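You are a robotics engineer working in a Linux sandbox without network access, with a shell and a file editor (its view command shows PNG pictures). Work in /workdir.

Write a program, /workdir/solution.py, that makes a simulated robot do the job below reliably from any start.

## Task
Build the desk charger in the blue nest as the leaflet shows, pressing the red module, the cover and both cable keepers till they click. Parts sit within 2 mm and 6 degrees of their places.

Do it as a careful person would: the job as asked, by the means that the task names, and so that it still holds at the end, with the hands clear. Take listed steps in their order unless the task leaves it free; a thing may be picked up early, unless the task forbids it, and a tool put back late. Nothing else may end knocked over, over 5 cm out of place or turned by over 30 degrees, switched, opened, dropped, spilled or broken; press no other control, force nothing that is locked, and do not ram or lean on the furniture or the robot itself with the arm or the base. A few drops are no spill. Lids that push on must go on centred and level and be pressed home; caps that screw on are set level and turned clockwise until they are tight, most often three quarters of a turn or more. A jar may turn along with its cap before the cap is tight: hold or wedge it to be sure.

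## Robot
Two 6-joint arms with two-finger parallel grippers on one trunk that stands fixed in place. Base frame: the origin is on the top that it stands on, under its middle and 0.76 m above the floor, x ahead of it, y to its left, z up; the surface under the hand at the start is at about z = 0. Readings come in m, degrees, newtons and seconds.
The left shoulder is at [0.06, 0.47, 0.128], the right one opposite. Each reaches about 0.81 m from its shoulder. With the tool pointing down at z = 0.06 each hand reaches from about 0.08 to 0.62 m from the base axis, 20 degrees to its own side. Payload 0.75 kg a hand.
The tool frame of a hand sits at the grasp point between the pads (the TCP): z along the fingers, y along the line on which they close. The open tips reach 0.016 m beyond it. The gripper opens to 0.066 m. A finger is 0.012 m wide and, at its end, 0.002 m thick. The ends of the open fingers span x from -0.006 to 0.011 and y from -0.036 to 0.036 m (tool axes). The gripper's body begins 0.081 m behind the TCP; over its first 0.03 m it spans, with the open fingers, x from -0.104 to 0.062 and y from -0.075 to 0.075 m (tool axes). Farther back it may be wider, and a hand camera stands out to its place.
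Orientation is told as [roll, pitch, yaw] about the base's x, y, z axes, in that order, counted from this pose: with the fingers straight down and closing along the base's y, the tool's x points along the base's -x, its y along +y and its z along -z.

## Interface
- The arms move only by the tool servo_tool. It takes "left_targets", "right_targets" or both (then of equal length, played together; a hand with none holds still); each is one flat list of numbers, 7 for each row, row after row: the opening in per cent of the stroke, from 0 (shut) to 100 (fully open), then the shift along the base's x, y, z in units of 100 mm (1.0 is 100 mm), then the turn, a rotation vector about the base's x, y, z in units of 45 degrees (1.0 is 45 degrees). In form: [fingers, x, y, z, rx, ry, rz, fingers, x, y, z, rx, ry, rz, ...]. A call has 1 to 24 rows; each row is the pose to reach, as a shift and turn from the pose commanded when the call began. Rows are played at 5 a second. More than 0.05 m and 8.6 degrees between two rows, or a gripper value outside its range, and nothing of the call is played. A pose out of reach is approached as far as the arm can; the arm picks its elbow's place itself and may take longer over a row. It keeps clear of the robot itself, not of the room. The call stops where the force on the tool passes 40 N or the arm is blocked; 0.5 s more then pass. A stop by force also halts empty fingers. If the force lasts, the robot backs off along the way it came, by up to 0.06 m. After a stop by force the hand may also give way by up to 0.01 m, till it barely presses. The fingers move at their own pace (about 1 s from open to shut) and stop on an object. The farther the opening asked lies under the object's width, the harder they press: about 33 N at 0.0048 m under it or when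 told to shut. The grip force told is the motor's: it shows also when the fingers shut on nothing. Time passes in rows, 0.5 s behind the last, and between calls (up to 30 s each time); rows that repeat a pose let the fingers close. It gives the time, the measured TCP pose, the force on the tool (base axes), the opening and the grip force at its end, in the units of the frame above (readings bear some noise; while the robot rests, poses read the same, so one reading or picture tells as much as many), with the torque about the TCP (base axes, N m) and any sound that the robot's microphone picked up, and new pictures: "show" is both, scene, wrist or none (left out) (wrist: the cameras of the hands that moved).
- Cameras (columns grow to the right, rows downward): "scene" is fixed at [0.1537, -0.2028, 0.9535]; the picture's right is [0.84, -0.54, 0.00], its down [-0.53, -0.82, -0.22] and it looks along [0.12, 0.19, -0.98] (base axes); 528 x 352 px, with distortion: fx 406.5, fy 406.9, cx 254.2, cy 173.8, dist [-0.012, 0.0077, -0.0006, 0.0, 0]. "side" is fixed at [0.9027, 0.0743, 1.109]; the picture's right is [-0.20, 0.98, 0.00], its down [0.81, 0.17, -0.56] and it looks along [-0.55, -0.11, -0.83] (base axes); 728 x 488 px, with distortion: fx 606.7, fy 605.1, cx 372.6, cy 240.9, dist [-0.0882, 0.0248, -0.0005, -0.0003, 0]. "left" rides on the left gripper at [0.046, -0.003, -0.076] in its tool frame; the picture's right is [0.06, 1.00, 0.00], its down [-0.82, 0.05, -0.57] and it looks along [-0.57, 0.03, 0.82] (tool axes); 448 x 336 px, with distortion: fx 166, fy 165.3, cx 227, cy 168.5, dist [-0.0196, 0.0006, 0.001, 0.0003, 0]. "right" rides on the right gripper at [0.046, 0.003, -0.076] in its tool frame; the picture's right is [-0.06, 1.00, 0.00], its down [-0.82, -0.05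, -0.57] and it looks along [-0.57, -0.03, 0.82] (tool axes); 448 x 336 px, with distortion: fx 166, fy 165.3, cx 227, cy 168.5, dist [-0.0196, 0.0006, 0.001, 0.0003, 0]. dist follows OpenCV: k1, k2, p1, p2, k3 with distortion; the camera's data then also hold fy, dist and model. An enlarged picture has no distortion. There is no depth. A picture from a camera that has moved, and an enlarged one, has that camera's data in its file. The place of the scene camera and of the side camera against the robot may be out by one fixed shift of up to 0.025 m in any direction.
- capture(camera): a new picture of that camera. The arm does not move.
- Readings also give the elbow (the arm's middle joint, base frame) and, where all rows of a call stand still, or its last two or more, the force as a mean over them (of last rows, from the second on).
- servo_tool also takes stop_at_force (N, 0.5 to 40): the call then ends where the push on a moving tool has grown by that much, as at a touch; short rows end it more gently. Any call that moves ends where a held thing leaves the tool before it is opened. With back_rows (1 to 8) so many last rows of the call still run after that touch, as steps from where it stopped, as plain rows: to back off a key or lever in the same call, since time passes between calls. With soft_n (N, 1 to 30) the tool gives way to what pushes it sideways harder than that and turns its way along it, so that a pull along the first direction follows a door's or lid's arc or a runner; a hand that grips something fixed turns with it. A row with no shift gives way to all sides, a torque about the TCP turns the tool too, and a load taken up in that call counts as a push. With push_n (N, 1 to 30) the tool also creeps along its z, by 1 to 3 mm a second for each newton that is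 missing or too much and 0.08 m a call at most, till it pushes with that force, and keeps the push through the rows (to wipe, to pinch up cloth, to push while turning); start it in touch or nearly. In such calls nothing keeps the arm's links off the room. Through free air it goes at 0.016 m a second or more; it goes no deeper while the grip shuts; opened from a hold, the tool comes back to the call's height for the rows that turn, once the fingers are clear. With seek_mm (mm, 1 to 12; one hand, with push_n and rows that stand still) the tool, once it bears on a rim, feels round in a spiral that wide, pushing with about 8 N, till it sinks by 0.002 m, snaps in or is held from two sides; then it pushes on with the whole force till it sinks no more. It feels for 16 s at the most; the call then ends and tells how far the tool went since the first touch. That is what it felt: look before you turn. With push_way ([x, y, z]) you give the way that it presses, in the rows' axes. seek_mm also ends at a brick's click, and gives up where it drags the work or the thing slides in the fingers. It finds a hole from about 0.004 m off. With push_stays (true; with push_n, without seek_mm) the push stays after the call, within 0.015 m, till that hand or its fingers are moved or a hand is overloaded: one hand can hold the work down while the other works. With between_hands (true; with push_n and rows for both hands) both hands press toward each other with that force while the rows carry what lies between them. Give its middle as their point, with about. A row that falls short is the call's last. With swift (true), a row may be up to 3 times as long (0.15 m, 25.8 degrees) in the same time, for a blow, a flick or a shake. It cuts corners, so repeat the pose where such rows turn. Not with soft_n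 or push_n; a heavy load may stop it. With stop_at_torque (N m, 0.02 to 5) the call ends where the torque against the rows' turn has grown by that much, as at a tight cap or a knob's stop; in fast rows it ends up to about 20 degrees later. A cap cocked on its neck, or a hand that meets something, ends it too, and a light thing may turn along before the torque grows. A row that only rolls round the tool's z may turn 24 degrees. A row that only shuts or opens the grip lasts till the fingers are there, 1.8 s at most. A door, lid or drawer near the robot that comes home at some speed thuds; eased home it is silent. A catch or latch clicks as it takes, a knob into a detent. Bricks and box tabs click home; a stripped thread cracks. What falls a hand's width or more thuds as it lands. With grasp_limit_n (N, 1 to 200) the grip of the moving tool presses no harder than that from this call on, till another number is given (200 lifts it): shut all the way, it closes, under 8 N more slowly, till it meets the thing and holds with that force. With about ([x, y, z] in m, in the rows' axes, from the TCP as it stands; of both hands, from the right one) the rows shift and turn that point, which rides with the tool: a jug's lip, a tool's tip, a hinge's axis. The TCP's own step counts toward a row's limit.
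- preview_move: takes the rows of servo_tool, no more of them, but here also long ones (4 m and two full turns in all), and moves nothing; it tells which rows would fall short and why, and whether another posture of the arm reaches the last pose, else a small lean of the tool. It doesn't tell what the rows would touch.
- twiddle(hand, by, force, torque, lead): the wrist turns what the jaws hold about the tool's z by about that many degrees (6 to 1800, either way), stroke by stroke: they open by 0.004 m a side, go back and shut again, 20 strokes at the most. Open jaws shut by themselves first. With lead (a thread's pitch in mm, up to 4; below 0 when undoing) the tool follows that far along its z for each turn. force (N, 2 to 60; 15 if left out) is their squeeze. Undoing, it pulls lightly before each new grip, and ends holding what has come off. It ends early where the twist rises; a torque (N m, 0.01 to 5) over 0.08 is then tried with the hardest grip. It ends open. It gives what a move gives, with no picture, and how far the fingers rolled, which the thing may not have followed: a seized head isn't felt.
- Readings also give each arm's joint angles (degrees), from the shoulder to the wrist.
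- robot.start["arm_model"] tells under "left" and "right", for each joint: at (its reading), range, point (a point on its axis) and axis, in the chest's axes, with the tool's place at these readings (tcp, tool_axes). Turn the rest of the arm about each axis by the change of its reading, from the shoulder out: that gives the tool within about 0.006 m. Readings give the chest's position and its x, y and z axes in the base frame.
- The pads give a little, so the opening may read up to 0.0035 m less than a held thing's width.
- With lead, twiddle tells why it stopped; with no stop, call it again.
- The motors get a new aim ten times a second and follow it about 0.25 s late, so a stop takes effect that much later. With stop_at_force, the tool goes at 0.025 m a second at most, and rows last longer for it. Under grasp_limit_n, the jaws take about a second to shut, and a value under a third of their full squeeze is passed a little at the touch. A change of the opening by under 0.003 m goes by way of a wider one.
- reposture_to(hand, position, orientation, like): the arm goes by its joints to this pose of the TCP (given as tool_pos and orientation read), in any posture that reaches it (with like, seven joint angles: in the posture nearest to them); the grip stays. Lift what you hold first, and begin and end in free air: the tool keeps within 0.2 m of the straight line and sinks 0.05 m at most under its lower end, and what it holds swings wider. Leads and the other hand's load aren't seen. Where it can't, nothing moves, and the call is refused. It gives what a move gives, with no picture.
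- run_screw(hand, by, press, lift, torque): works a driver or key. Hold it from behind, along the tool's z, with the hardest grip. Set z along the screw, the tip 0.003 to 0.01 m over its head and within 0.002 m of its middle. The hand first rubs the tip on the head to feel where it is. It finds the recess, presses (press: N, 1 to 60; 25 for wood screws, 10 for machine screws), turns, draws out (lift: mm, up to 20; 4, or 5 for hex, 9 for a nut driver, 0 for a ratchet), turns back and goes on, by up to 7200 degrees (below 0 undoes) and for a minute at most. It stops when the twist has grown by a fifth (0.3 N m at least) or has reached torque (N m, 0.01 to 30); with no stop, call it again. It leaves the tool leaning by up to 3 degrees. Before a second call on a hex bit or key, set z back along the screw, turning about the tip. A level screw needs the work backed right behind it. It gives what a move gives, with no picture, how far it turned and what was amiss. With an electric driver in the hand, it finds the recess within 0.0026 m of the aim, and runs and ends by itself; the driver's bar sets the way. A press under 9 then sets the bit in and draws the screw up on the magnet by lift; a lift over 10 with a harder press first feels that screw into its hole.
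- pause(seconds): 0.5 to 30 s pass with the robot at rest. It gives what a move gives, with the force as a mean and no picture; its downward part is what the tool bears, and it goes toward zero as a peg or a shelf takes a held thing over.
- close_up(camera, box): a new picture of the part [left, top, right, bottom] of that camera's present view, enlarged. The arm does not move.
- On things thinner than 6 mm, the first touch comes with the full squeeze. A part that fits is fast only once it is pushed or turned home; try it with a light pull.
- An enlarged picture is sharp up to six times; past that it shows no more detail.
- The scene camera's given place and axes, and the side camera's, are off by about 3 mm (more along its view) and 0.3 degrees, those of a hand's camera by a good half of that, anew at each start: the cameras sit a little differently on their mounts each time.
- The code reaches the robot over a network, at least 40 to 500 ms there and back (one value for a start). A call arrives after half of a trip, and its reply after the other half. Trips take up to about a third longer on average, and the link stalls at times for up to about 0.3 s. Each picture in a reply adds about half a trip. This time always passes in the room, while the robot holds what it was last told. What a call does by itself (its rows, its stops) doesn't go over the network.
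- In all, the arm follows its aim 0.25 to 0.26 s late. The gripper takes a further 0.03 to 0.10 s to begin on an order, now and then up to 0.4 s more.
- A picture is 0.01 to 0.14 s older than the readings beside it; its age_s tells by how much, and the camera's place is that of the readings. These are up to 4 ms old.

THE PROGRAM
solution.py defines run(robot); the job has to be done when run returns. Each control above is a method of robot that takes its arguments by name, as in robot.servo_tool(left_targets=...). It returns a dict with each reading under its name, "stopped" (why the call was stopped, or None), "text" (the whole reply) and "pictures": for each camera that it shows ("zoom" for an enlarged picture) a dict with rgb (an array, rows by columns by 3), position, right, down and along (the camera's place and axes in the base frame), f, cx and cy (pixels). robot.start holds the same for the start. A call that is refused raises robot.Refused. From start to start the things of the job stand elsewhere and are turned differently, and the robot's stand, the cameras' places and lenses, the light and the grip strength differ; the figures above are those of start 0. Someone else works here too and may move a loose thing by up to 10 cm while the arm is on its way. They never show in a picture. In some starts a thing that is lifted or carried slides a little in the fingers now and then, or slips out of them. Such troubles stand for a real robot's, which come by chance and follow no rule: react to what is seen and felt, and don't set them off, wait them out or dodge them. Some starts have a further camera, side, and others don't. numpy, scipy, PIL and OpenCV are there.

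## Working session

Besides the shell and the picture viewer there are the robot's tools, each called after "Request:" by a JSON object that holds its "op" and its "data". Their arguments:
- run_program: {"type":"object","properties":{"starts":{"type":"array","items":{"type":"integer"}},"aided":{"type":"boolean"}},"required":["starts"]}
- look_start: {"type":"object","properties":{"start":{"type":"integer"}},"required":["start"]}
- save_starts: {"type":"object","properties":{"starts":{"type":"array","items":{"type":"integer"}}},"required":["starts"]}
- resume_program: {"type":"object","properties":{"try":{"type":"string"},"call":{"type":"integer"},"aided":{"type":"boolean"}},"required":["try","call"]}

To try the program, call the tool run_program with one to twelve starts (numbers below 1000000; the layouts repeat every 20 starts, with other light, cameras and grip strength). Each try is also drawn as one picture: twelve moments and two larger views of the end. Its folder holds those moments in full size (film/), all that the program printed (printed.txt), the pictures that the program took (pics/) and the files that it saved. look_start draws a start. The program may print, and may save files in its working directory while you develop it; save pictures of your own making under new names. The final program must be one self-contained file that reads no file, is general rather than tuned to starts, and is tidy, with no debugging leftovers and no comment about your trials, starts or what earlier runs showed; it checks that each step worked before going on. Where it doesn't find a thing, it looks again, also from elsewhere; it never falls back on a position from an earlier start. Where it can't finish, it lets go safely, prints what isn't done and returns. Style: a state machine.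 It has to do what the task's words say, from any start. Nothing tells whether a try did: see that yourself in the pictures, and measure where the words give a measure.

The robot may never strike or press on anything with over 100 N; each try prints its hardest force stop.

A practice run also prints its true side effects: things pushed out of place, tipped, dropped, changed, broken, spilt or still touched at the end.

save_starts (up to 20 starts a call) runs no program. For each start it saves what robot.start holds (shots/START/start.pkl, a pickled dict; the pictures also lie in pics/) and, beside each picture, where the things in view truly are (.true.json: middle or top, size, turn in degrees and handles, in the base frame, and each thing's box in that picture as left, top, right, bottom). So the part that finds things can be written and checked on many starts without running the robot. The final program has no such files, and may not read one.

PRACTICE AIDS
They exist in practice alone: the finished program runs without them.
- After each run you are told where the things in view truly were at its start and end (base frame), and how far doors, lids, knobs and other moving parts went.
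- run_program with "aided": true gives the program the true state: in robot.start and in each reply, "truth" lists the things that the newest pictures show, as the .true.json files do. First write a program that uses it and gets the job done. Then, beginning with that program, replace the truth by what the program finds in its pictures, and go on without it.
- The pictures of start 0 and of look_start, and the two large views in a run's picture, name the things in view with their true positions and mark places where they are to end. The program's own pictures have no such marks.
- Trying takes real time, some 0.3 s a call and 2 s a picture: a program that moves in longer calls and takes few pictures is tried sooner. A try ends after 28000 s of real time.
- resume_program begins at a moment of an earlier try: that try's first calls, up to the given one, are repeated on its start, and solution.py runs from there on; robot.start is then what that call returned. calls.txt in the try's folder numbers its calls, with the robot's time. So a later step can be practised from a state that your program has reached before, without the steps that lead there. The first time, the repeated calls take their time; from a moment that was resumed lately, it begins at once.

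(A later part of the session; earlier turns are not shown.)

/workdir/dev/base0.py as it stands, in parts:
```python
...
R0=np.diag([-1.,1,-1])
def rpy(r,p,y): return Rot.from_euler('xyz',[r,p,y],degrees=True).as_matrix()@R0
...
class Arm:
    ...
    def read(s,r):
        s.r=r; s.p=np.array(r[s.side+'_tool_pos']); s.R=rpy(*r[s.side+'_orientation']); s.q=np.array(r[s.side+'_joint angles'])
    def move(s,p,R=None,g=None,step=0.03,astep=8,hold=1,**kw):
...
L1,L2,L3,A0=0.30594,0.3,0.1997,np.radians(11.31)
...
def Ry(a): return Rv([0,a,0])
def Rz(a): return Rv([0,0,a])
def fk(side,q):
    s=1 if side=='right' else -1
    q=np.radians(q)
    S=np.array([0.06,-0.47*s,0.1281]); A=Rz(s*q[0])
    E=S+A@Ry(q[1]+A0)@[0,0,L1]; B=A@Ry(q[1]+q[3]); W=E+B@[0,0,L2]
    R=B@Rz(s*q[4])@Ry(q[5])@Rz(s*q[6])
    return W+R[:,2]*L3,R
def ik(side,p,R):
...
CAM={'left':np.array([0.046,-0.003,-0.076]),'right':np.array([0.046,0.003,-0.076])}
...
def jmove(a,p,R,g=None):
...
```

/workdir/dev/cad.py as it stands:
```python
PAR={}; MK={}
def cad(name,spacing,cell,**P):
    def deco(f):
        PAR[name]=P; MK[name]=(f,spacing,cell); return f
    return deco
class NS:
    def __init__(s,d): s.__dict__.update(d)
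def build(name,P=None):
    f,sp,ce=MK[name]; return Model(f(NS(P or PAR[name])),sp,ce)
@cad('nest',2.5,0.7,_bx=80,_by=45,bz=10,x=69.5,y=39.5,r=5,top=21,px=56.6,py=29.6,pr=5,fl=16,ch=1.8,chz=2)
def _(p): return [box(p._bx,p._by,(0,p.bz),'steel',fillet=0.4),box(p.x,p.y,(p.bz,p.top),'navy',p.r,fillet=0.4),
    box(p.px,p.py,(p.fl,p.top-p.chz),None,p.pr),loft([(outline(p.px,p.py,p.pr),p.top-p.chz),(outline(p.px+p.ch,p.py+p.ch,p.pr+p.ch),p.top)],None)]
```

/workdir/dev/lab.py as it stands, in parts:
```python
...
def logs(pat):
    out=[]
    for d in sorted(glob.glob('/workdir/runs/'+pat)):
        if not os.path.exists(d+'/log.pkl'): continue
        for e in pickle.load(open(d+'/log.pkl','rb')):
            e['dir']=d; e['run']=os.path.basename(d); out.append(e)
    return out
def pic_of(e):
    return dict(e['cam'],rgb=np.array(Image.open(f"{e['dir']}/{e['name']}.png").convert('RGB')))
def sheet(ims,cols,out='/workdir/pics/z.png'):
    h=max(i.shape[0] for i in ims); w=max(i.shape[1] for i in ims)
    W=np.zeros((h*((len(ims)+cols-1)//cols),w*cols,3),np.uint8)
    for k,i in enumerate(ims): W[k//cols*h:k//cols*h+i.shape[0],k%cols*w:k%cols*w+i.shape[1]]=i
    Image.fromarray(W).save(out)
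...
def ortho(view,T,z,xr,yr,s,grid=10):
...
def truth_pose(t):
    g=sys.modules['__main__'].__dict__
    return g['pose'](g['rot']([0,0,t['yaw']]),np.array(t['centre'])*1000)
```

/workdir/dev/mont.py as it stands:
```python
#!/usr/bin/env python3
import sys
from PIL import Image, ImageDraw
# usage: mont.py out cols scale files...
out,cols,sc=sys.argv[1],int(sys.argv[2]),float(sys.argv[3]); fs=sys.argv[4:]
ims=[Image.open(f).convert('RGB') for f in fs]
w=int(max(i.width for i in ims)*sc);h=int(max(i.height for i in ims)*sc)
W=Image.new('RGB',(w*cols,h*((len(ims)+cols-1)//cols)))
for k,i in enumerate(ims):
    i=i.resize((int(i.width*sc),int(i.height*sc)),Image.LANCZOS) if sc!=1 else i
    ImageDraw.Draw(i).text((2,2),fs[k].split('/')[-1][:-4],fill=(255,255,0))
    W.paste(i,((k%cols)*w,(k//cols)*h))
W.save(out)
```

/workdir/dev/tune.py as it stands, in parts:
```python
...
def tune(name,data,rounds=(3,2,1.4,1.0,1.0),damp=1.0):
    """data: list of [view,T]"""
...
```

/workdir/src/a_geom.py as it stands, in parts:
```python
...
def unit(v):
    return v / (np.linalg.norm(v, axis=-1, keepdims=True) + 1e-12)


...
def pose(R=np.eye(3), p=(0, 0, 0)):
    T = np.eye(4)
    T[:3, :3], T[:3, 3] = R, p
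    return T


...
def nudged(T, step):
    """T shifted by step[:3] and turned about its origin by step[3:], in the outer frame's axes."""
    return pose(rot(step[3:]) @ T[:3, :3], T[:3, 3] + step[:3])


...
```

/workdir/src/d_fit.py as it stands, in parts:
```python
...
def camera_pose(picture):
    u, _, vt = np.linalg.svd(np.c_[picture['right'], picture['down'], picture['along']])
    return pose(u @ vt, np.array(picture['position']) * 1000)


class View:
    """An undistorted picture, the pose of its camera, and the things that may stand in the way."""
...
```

```bash
cd /workdir && export OMP_NUM_THREADS=1 OPENBLAS_NUM_THREADS=1 && cat > /tmp/t3.py <<'E'
exec(open('/workdir/dev/base0.py').read())
exec(open('/workdir/dev/tune.py').read())
from scipy.optimize import least_squares
D=pickle.load(open('/workdir/dev/nest_poses.pkl','rb'))
def mount(side):
    s=1 if side=='left' else -1
    r=unit(np.array([0.0595*s,0.9982,0])); a=unit(np.array([-0.5745,0.0343*s,0.8178])); r=unit(r-a*(a@r))
    return pose(np.c_[r,np.cross(a,r),a],[46.4,-2.8*s,-75.7])
K=[0,1,3,4,5,6]
for run in sorted({e['run'] for e,T in D}):
    obs=[]
    for e,T in D:
        if e['run']!=run: continue
        C=camera_pose(e['cam']); Tr=pose(e['R'],e['p']*1000)
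        M=inv(Tr)@C
        obs.append((e['side'],ik(e['side'],e['p'],e['R']),inv(T)@C,M,e))
    N0=truth_pose(obs[0][4]['truth']); N0[2,3]=0.6
    def res(x,show=False):
        N=nudged(N0,x[:6]); out=[]
        for side,q,NC,M,e in obs:
            y=x[7:21] if side=='left' else x[21:35]
            qq=q.copy(); qq[K]+=y[:6]
            r1=L1*np.sin(np.radians(q[1])+A0); r2=L2*np.sin(np.radians(q[1]+q[3]))
            qq[1]+=y[12]*(r1+r2*0.7)/0.4; qq[3]+=y[13]*r2/0.3
            p,R=fk(side,qq); C=pose(R,p*1000)@nudged(M,y[6:12])
            NC=NC.copy(); NC[:3,3]*=1+x[6]
            g=gap(C@inv(NC),N); out.append(g/[.3,.3,.3,.15,.15,.15])
            if show: print(side[0],g,np.sign(ik(side,e['cp'],e['cR'])-q)[K])
        pri=np.r_[.5,.5,.5,.02,.02,.4,.005,([2,2,2,4,3,4,2,2,2,.2,.2,.2,.7,.7]*2)]
        return np.r_[np.concatenate(out),x/pri]
    r=least_squares(res,np.zeros(35),loss='soft_l1'); x=r.x
    print(run,'nest',x[:7]); print(' L',x[7:21]); print(' R',x[21:]); res(x,True)
    print('M',[gap(o[3],mount(o[0])) for o in (obs[0],obs[-1])])
E
python /tmp/t3.py
```

```text
007_start0 nest [-0.066  1.509 -0.134 -0.005  0.003  0.587 -0.013]
 L [ 0.083  0.263 -0.371 -1.038  0.523 -2.541  2.121 -0.968 -1.725 -0.111 -0.012  0.012  0.037  0.046]
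 R [ 0.458 -0.699  0.087  0.37  -1.168 -2.19   0.57  -0.436 -1.714 -0.16   0.115 -0.001  0.483 -0.112]
l [-0.028  0.227  0.011 -0.315  0.355 -0.089] [-1.  1. -1.  1.  1. -1.]
l [-0.226 -0.176  0.108  0.027 -0.483  0.021] [ 1.  1. -1.  1.  1. -1.]
l [ 0.146 -0.121 -0.032 -0.266  0.422 -0.051] [ 1.  1. -1. -1.  1.  1.]
l [ 0.16   0.145 -0.127 -0.067 -0.001  0.083] [ 1.  1.  1. -1. -1.  1.]
l [-0.113  0.083 -0.061  0.004 -0.154 -0.021] [ 1. -1.  1. -1. -1. -1.]
l [-0.005  0.06   0.036  0.031  0.019  0.061] [-1. -1.  1. -1. -1. -1.]
r [ 0.027 -0.207 -0.131  0.062 -0.092 -0.053] [-1. -1.  1.  1. -1. -1.]
r [-0.03  -0.056 -0.441  0.29   0.051  0.034] [ 1. -1.  1. -1. -1.  1.]
r [ 0.068  0.209 -0.298 -0.072  0.122 -0.045] [ 1.  1.  1. -1. -1.  1.]
r [ 0.097  0.071  0.177 -0.113  0.039  0.008] [ 1.  1. -1. -1.  1.  1.]
r [-0.069  0.002  0.394  0.105 -0.027  0.047] [ 1.  1. -1.  1. -1.  1.]
r [-0.068 -0.031  0.274 -0.183  0.029  0.054] [-1.  1. -1.  1. -1. -1.]
M [array([-0.149,  0.42 ,  0.046, -0.026,  0.032, -0.023]), array([0.983, 0.185, 0.828, 0.022, 0.053, 0.023])]
007_start14 nest [-0.433  1.59  -0.667 -0.004  0.001 -0.268 -0.004]
 L [ 1.201  1.011 -0.504 -4.77   0.777  0.313 -2.924  0.031 -1.733 -0.074  0.105 -0.    -0.044 -0.17 ]
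 R [ 0.282  0.6   -0.257 -0.628  0.143 -0.118 -2.391 -1.724 -2.334  0.071  0.284  0.008 -0.29  -0.26 ]
l [-0.272  0.087  0.192 -0.431 -0.143  0.015] [-1.  1. -1.  1.  1. -1.]
l [ 0.112  0.646  0.033 -0.205  0.173 -0.021] [-1.  1. -1.  1.  1. -1.]
l [-0.451 -0.532  0.699  0.153 -0.001  0.026] [-1.  1. -1. -1.  1. -1.]
l [ 0.223 -0.218 -0.304 -0.181 -0.062  0.035] [ 1.  1. -1. -1. -1.  1.]
l [ 0.025  0.419 -0.357 -0.002  0.353 -0.147] [ 1. -1.  1. -1. -1. -1.]
l [ 0.079  0.142 -0.106 -0.276  0.41   0.065] [ 1. -1.  1. -1. -1. -1.]
r [ 0.085  0.259 -0.061  0.098 -0.346 -0.018] [ 1. -1.  1.  1. -1. -1.]
r [-0.16  -0.117 -0.022 -0.133  0.024  0.064] [ 1. -1.  1. -1. -1.  1.]
r [-0.329 -0.026 -0.052  0.122  0.314  0.031] [ 1.  1. -1. -1. -1.  1.]
r [ 0.231 -0.188 -0.057  0.058 -0.349 -0.108] [-1. -1. -1. -1. -1.  1.]
r [-0.199 -0.205  0.551  0.027 -0.736 -0.101] [-1.  1. -1.  1.  1. -1.]
r [ 0.297  0.171 -0.167  0.012  0.098  0.067] [-1.  1.  1.  1. -1. -1.]
M [array([ 0.673, -0.122, -0.327, -0.088, -0.   ,  0.038]), array([-0.353, -0.291,  0.624, -0.019,  0.098,  0.045])]
007_start3 nest [ 0.172 -0.394  0.097  0.005  0.006 -0.139 -0.001]
 L [-0.703 -0.795  0.247  2.358  0.104 -0.085 -0.885 -0.608  0.67   0.223  0.074  0.005  0.109 -0.015]
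 R [-0.333 -0.295 -0.004  0.589  0.235 -5.24   0.164  1.357 -1.331  0.059  0.193 -0.015 -0.027  0.348]
l [-0.042  0.045 -0.029 -0.075 -0.031  0.039] [-1. -1.  1.  1. -1. -1.]
l [ 0.07  -0.172  0.223  0.638  0.022 -0.015] [-1.  1. -1.  1.  1. -1.]
l [ 0.139  0.097  0.022 -0.265 -0.014 -0.011] [ 1. -1.  1. -1. -1.  1.]
l [-0.171  0.014  0.083  0.041 -0.029 -0.062] [ 1. -1.  1. -1. -1. -1.]
l [ 0.044 -0.06  -0.049  0.106 -0.169  0.003] [ 1. -1.  1. -1. -1. -1.]
l [-0.007 -0.068 -0.226  0.101  0.122 -0.002] [-1. -1.  1.  1. -1. -1.]
r [-0.208  0.063 -0.139  0.877 -0.006 -0.169] [-1. -1.  1.  1. -1. -1.]
r [ 0.203 -0.757  0.045 -0.2    0.231  0.1  ] [ 1. -1.  1. -1. -1.  1.]
r [0.053 0.252 0.353 0.013 0.157 0.065] [ 1.  1. -1. -1. -1.  1.]
r [-0.236 -0.094 -0.3    0.114 -0.054  0.045] [-1.  1. -1.  1.  1.  1.]
r [ 0.514  0.355 -0.054  0.137  0.062 -0.046] [-1.  1. -1.  1. -1. -1.]
r [-0.111 -0.11   0.144 -0.354  0.533 -0.005] [-1.  1. -1.  1. -1. -1.]
M [array([ 0.08 ,  0.559,  0.287, -0.023, -0.11 ,  0.025]), array([ 0.409, -0.233,  0.123, -0.071,  0.039,  0.101])]
007_start8 nest [-0.015  0.627  0.08   0.    -0.004  0.482 -0.001]
 L [-0.507 -0.401  0.017 -0.032  1.508 -1.888 -1.223  0.459  1.412 -0.057  0.113  0.001  0.192 -0.121]
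 R [ 0.105 -0.502  0.221  0.27  -0.328  3.392  0.614  1.129 -1.793 -0.18   0.313 -0.003  0.025 -0.011]
l [-0.026  0.019 -0.022  0.006 -0.139 -0.024] [ 1. -1.  1. -1. -1. -1.]
l [ 0.238 -0.121  0.342  0.016 -0.145  0.002] [ 1.  1.  1. -1. -1.  1.]
l [-0.023  0.024  0.104  0.067  0.226  0.043] [ 1.  1. -1. -1. -1.  1.]
l [-0.273 -0.111 -0.061 -0.309 -0.01  -0.009] [-1.  1. -1.  1.  1. -1.]
l [-0.068  0.017 -0.45   0.075 -0.236  0.032] [-1.  1. -1.  1. -1. -1.]
l [0.103 0.183 0.016 0.099 0.029 0.011] [-1. -1. -1.  1. -1. -1.]
r [ 0.002  0.076  0.012 -0.221  0.042  0.021] [-1.  1. -1.  1.  1. -1.]
r [-0.002  0.158  0.16  -0.012 -0.044 -0.042] [ 1.  1. -1.  1.  1. -1.]
r [ 0.485 -0.028 -0.003  0.04  -0.274 -0.019] [ 1.  1. -1. -1. -1.  1.]
r [-0.075 -0.479  0.084 -0.528  0.31   0.261] [ 1.  1.  1. -1. -1.  1.]
r [-0.121  0.19  -0.104  0.645  0.157 -0.129] [ 1. -1.  1. -1. -1. -1.]
r [-0.043  0.049 -0.12   0.002 -0.247 -0.004] [ 1. -1.  1. -1. -1. -1.]
M [array([ 1.138,  0.019, -0.18 , -0.075, -0.003,  0.01 ]), array([ 1.189, -0.211,  0.756, -0.055,  0.072,  0.026])]
```

```bash
cd /workdir && cat > dev/e5.py <<'E'
from PIL import Image
LOG=[]
def keep(name,a,b,pic):
    Image.fromarray(pic['rgb']).save(name+'.png')
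    e=dict(name=name,cam={k:v for k,v in pic.items() if k!='rgb'})
    e.update(side=a.side,q=a.q.copy(),p=a.p.copy(),R=a.R.copy(),w=a.r[a.side+'_grip_width'],bp=b.p.copy(),bR=b.R.copy(),bw=b.r[b.side+'_grip_width'])
    LOG.append(e)
def box(uv,k):
    W,H=448,336; w,h=W/k,H/k
    l=min(max(uv[0]-w/2,0),W-w); t=min(max(uv[1]-h/2,0),H-h)
    return [float(l),float(t),float(l+w),float(t+h)]
def run(robot):
    a=Arm(robot,'left'); b=Arm(robot,'right')
    print({k:v for k,v in robot.start['pictures']['left'].items() if k!='rgb'}); print(robot.start['arm_model']); print(robot.start.keys())
    jmove(a,*fk('left',ik('left',np.array([0.33,0.3,0.25]),rpy(0,0,-30))))
    c=np.array([0.30,-0.10,0.16])
    jmove(b,c,rpy(0,0,90))
    R=Rz(np.radians(-90))@Ry(np.radians(-55))@R0
    p=c+[0,0.20,0.03]-R@CAM['left']
    print(ik('left',p,R)); jmove(a,p,R)
    for yaw,g in ((90,100),(90,30),(45,100),(0,100),(-45,100),(-90,100),(-90,0),(135,100),(180,100),(180,30)):
        jmove(b,c,rpy(0,0,yaw)); b.move(b.cp,g=g,hold=5); a.read(b.r)
        keep(f'g{yaw}_{g}_w',a,b,robot.close_up(camera='left',box=box((224,168),1.3))['pictures']['zoom'])
        keep(f'g{yaw}_{g}',a,b,robot.close_up(camera='left',box=box((224,160),3.6))['pictures']['zoom'])
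    pickle.dump(LOG,open('log.pkl','wb'))
E
cat dev/base0.py dev/e5.py > solution.py
```

```text
(no output)
```

Request:
{"op": "run_program", "data": {"starts": [3], "aided": true}}

```text
start 3: the program ran to its end; ended at 57 s after 44 calls; force stops 0; side effects: none; picture: runs/010_start3/film.png
truly, at the start (base frame, m): assembly nest middle [0.17, -0.093, 0.011], turned 160.0 degrees; lower housing middle [0.457, -0.01, 0.02], turned -90.0 degrees; main board middle [0.455, -0.25, 0.022], turned -90.0 degrees; mains inlet middle [0.437, 0.086, 0.011], turned -178.0 degrees; blue port block middle [0.384, -0.232, 0.023], turned 130.0 degrees; orange port block middle [0.371, -0.272, 0.023], turned 117.0 degrees; cooling block middle [0.521, 0.049, 0.005], turned -2.0 degrees; light guide middle [0.22, -0.257, 0.016], turned -73.0 degrees; control module middle [0.325, -0.002, 0.018], turned -90.0 degrees; top cover middle [0.457, -0.138, 0.018], turned -90.0 degrees; cable keeper middle [0.512, -0.251, 0.007], turned 164.0 degrees; cable keeper middle [0.262, -0.271, 0.008], turned -48.0 degrees; closing jig middle [0.33, 0.12, 0.021], turned -90.0 degrees; screwed charger board middle [0.475, 0.12, 0.02], turned -80.0 degrees; fitted charger board middle [0.291, 0.234, 0.01], turned -50.0 degrees; charger middle [0.3, 0.242, 0.01], turned -50.0 degrees
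truly, at the end (base frame, m): assembly nest middle [0.17, -0.093, 0.011], turned 160.0 degrees; lower housing middle [0.457, -0.01, 0.02], turned -90.0 degrees; main board middle [0.455, -0.25, 0.022], turned -90.0 degrees; mains inlet middle [0.437, 0.086, 0.011], turned -178.0 degrees; blue port block middle [0.384, -0.232, 0.023], turned 130.0 degrees; orange port block middle [0.371, -0.272, 0.023], turned 117.0 degrees; cooling block middle [0.521, 0.049, 0.005], turned -2.0 degrees; light guide middle [0.22, -0.257, 0.016], turned -73.0 degrees; control module middle [0.325, -0.002, 0.018], turned -90.0 degrees; top cover middle [0.457, -0.138, 0.018], turned -90.0 degrees; cable keeper middle [0.512, -0.251, 0.007], turned 164.0 degrees; cable keeper middle [0.262, -0.271, 0.008], turned -48.0 degrees; kit tray middle [0.395, -0.122, 0.006], turned -90.0 degrees; closing jig middle [0.33, 0.12, 0.021], turned -90.0 degrees; screwed charger board middle [0.475, 0.12, 0.02], turned -80.0 degrees; fitted charger board middle [0.291, 0.234, 0.01], turned -50.0 degrees
{'position': array([0.293 , 0.0941, 0.29  ]), 'right': array([-0.0509,  0.9985,  0.0191]), 'down': array([0.8246, 0.0313, 0.565 ]), 'along': array([ 0.5635,  0.0446, -0.8249]), 'f': 166.0, 'cx': 227.0, 'cy': 168.5, 'fy': 165.3, 'dist': array([-0.0196,  0.0006,  0.001 ,  0.0003,  0.    ]), 'model': 'radial', 'age_s': 0.04}
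{'left': {'at': [53.17, 22.84, 0.0, 61.1, 0.03, 97.39, 52.68], 'range': [[-175.0, 175.0], [-104.0, 70.0], [0.0, 0.0], [2.0, 178.0], [-175.0, 175.0], [-105.0, 126.0], [-175.0, 175.0]], 'point': [[0.06, 0.47, -0.048], [0.06, 0.47, 0.0], [0.06, 0.47, 0.0], [0.1627, 0.3329, 0.2534], [0.2819, 0.1737, 0.2745], [0.3415, 0.0941, 0.285], [0.34, 0.096, 0.1803]], 'axis': [[0.0, 0.0, -1.0], [0.8004, 0.5995, 0.0], [0.0, 0.0, 0.0], [0.8004, 0.5995, 0.0], [-0.5961, 0.7959, -0.1055], [0.8004, 0.5994, -0.0005], [0.0143, -0.0183, 0.9997]], 'slides': [False, False, False, False, False, False, False], 'tcp': [0.3388, 0.0977, 0.0853], 'tool_axes': [[-0.9999, 0.0076, 0.0137], [0.0079, 0.9998, 0.0182], [-0.0135, 0.0183, -0.9997]]}, 'right': {'at': [50.01, 5.88, 0.0, 75.91, 0.11, 99.27, 49.83], 'range': [[-175.0, 175.0], [-104.0, 70.0], [0.0, 0.0], [2.0, 178.0], [-175.0, 175.0], [-105.0, 126.0], [-175.0, 175.0]], 'point': [[0.06, -0.47, -0.048], [0.06, -0.47, 0.0], [0.06, -0.47, 0.0], [0.1178, -0.4011, 0.2924], [0.245, -0.2494, 0.3209], [0.3086, -0.1736, 0.3352], [0.3072, -0.1749, 0.2305]], 'axis': [[0.0, 0.0, 1.0], [-0.7662, 0.6426, 0.0], [0.0, 0.0, 0.0], [-0.7662, 0.6426, 0.0], [0.6361, 0.7583, 0.1429], [-0.7663, 0.6424, 0.0018], [-0.0132, -0.0129, -0.9998]], 'slides': [False, False, False, False, False, False, False], 'tcp': [0.3061, -0.1762, 0.1355], 'tool_axes': [[-0.9999, -0.0026, 0.0125], [-0.0028, 0.9999, -0.0129], [-0.0124, -0.0129, -0.9998]]}}
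dict_keys(['stopped', 'text', 'clock', 'left_tool_pos', 'left_orientation', 'left_ft_force', 'left_ft_torque', 'left_grip_width', 'left_finger_force', 'left_joint angles', 'left_elbow', 'right_tool_pos', 'right_orientation', 'right_ft_force', 'right_ft_torque', 'right_grip_width', 'right_finger_force', 'right_joint angles', 'right_elbow', 'chest position', 'chest axes', 'truth', 'pictures', 'arm_model'])
[ 50.526    8.9212   0.     103.9363  61.4856  36.3451 -81.2857]
```

```bash
cd /workdir && d=runs/010_start3; python dev/mont.py pics/z.png 4 1 $d/g{90_100,45_100,0_100,-90_100,180_100,90_30}{_w,}.png $d/fing* 2>/dev/null || python dev/mont.py pics/z.png 4 1 $d/g{90_100,45_100,0_100,-90_100,180_100,90_30}{_w,}.png runs/007_start3/fing_left_*.png
```

```text
(no output)
```

View /workdir/pics/z.png

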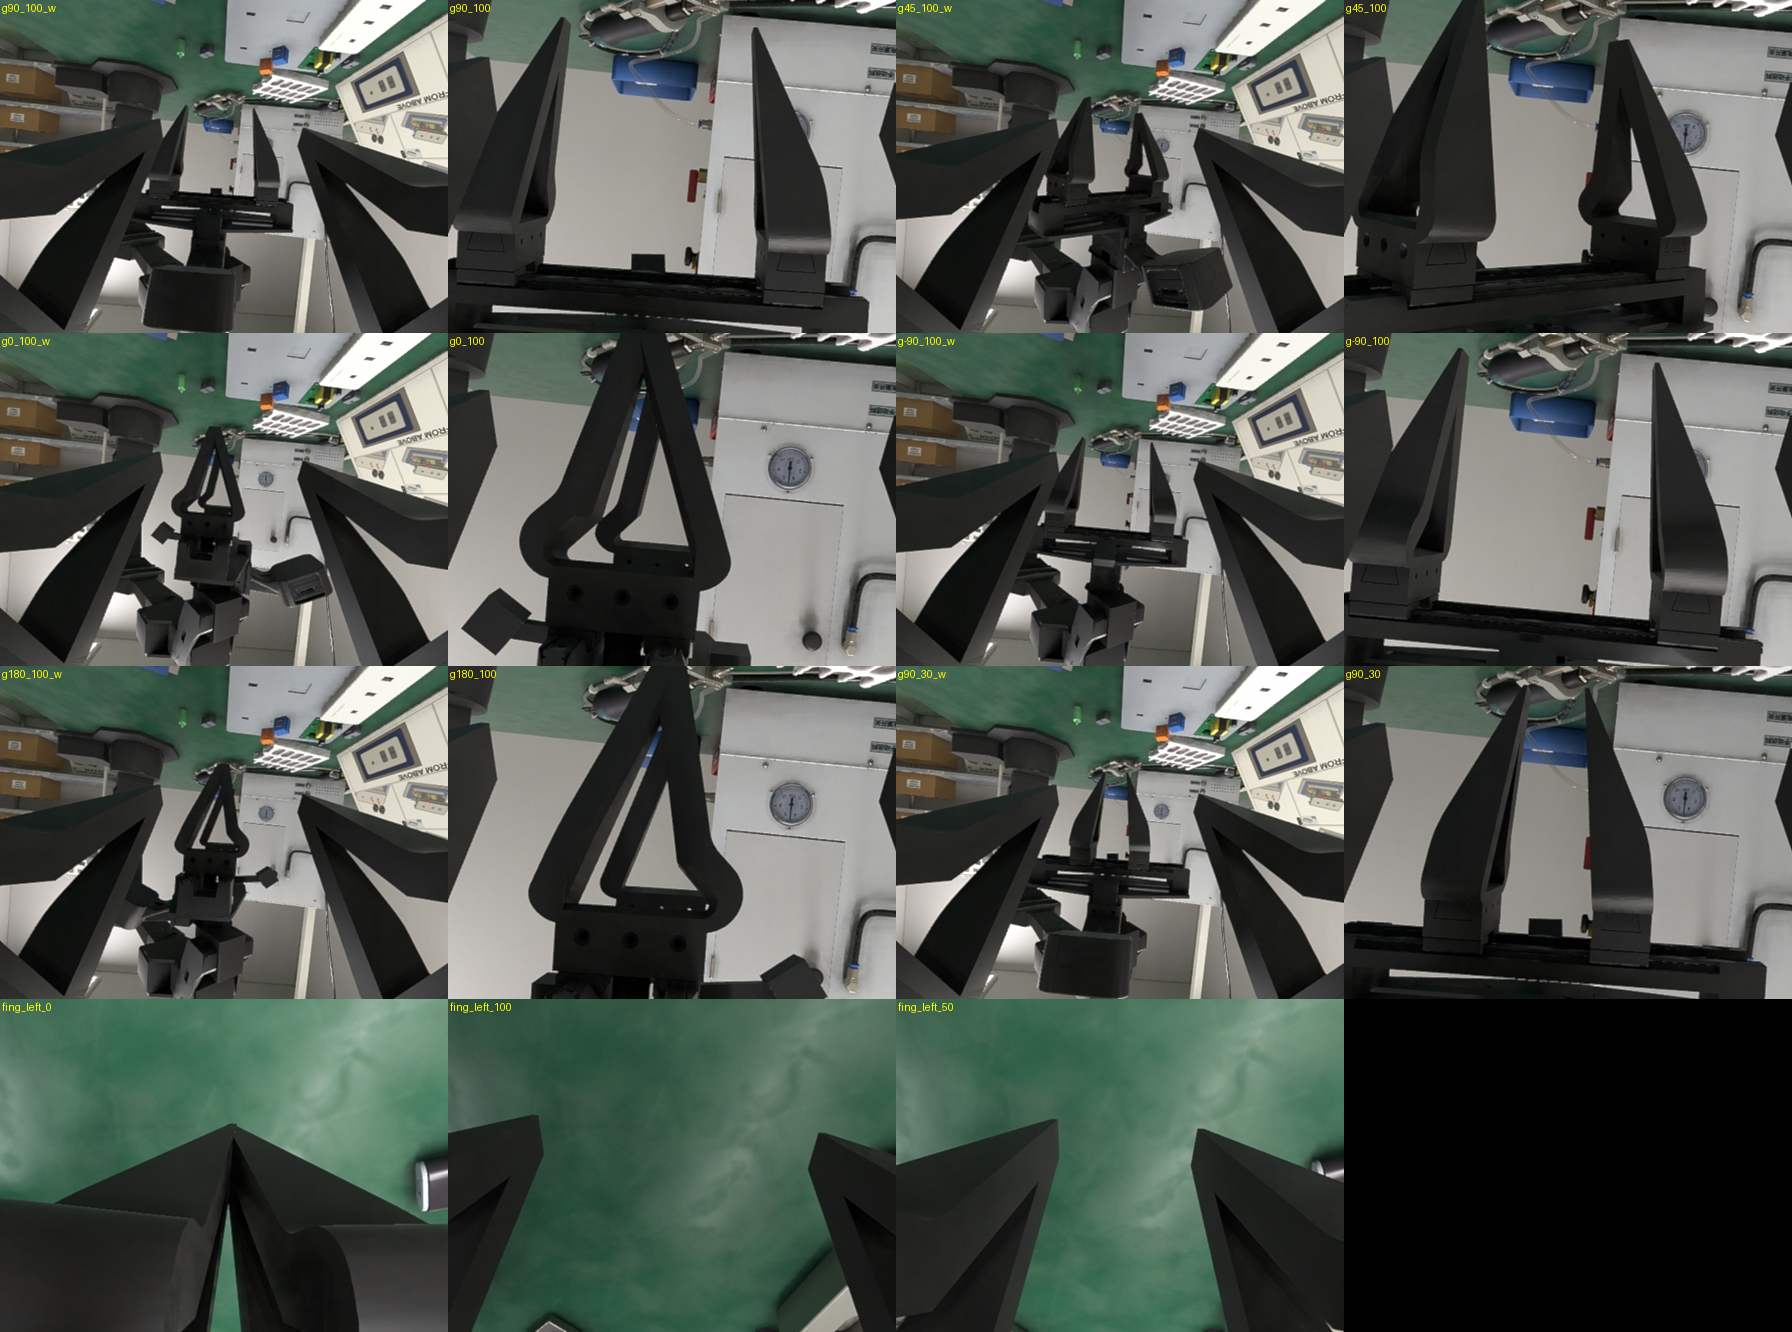

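```bash
cd /workdir && export OMP_NUM_THREADS=1 OPENBLAS_NUM_THREADS=1 && cat > /tmp/t4.py <<'E'
exec(open('/workdir/dev/base0.py').read())
exec(open('/workdir/dev/tune.py').read())
def mount(side):
    s=1 if side=='left' else -1
    r=unit(np.array([0.0595*s,0.9982,0])); a=unit(np.array([-0.5745,0.0343*s,0.8178])); r=unit(r-a*(a@r))
    return pose(np.c_[r,np.cross(a,r),a],[46.4,-2.8*s,-75.7])
CAL={'left':np.array([-0.703,-0.795,0.247,2.358,0.104,-0.085,-0.885,-0.608,0.67,0.223,0.074,0.005,0.109,-0.015]),'right':np.array([-0.333,-0.295,-0.004,0.589,0.235,-5.24,0.164,1.357,-1.331,0.059,0.193,-0.015,-0.027,0.348])}
K=[0,1,3,4,5,6]
def true(side,T):
    q=ik(side,T[:3,3]/1000,T[:3,:3]); y=CAL[side]; qq=q.copy(); qq[K]+=y[:6]
    r1=L1*np.sin(np.radians(q[1])+A0); r2=L2*np.sin(np.radians(q[1]+q[3]))
    qq[1]+=y[12]*(r1+r2*0.7)/0.4; qq[3]+=y[13]*r2/0.3
    p,R=fk(side,qq); return pose(R,p*1000)
V={}
for e in logs('010_start3'):
    C=true('left',camera_pose(e['cam'])@inv(mount('left')))@nudged(mount('left'),CAL['left'][6:12])
    B=true('right',pose(e['bR'],e['bp']*1000))
    v=View(pic_of(e),inv(B)@C); v.w=e['bw']*1000; v.rgb=255*(v.rgb/255)**0.55; V[e['name']]=v
def o(name,axis,level,xr,zr,s,zc,grid=10):
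    v=V[name]
    T=pose(np.c_[X,-Z,Y],(0,level,zc)) if axis=='x' else pose(np.c_[Y,-Z,-X],(level,0,zc))
    im=ortho(v,T,0,xr,zr,s,grid); return im
if __name__=='__main__' and len(sys.argv)>1:
    print({k:(v.camera[:3,3].round(),v.w) for k,v in V.items()})
    sheet([o('g0_100','x',np.sign(V['g0_100'].camera[1,3])*35,60,60,5,-40),o('g180_100','x',np.sign(V['g180_100'].camera[1,3])*35,60,60,5,-40),o('g90_100','y',0,60,60,5,-40),o('g0_100_w','x',0,120,120,2.5,-100,20),o('g90_100_w','y',-20,120,120,2.5,-100,20),o('g-90_100_w','y',20,120,120,2.5,-100,20)],3)
E
python /tmp/t4.py 1
```

```text
{'g90_100_w': (array([-207.,  -19.,  -38.]), 65.9), 'g90_100': (array([-207.,  -19.,  -38.]), 65.9), 'g90_30_w': (array([-207.,  -19.,  -39.]), 20.0), 'g90_30': (array([-207.,  -19.,  -39.]), 20.0), 'g45_100_w': (array([-161.,  133.,  -41.]), 65.4), 'g45_100': (array([-161.,  133.,  -41.]), 65.4), 'g0_100_w': (array([-20., 207., -42.]), 65.4), 'g0_100': (array([-20., 207., -42.]), 65.4), 'g-45_100_w': (array([132., 161., -44.]), 65.4), 'g-45_100': (array([132., 161., -44.]), 65.4), 'g-90_100_w': (array([207.,  20., -44.]), 65.4), 'g-90_100': (array([207.,  20., -44.]), 65.4), 'g-90_0_w': (array([206.,  20., -43.]), 0.0), 'g-90_0': (array([206.,  20., -43.]), 0.0), 'g135_100_w': (array([-132., -160.,  -42.]), 65.69999999999999), 'g135_100': (array([-132., -160.,  -42.]), 65.69999999999999), 'g180_100_w': (array([  17., -206.,  -44.]), 65.69999999999999), 'g180_100': (array([  17., -206.,  -44.]), 65.69999999999999), 'g180_30_w': (array([  18., -206.,  -45.]), 20.1), 'g180_30': (array([  18., -206.,  -45.]), 20.1)}
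```

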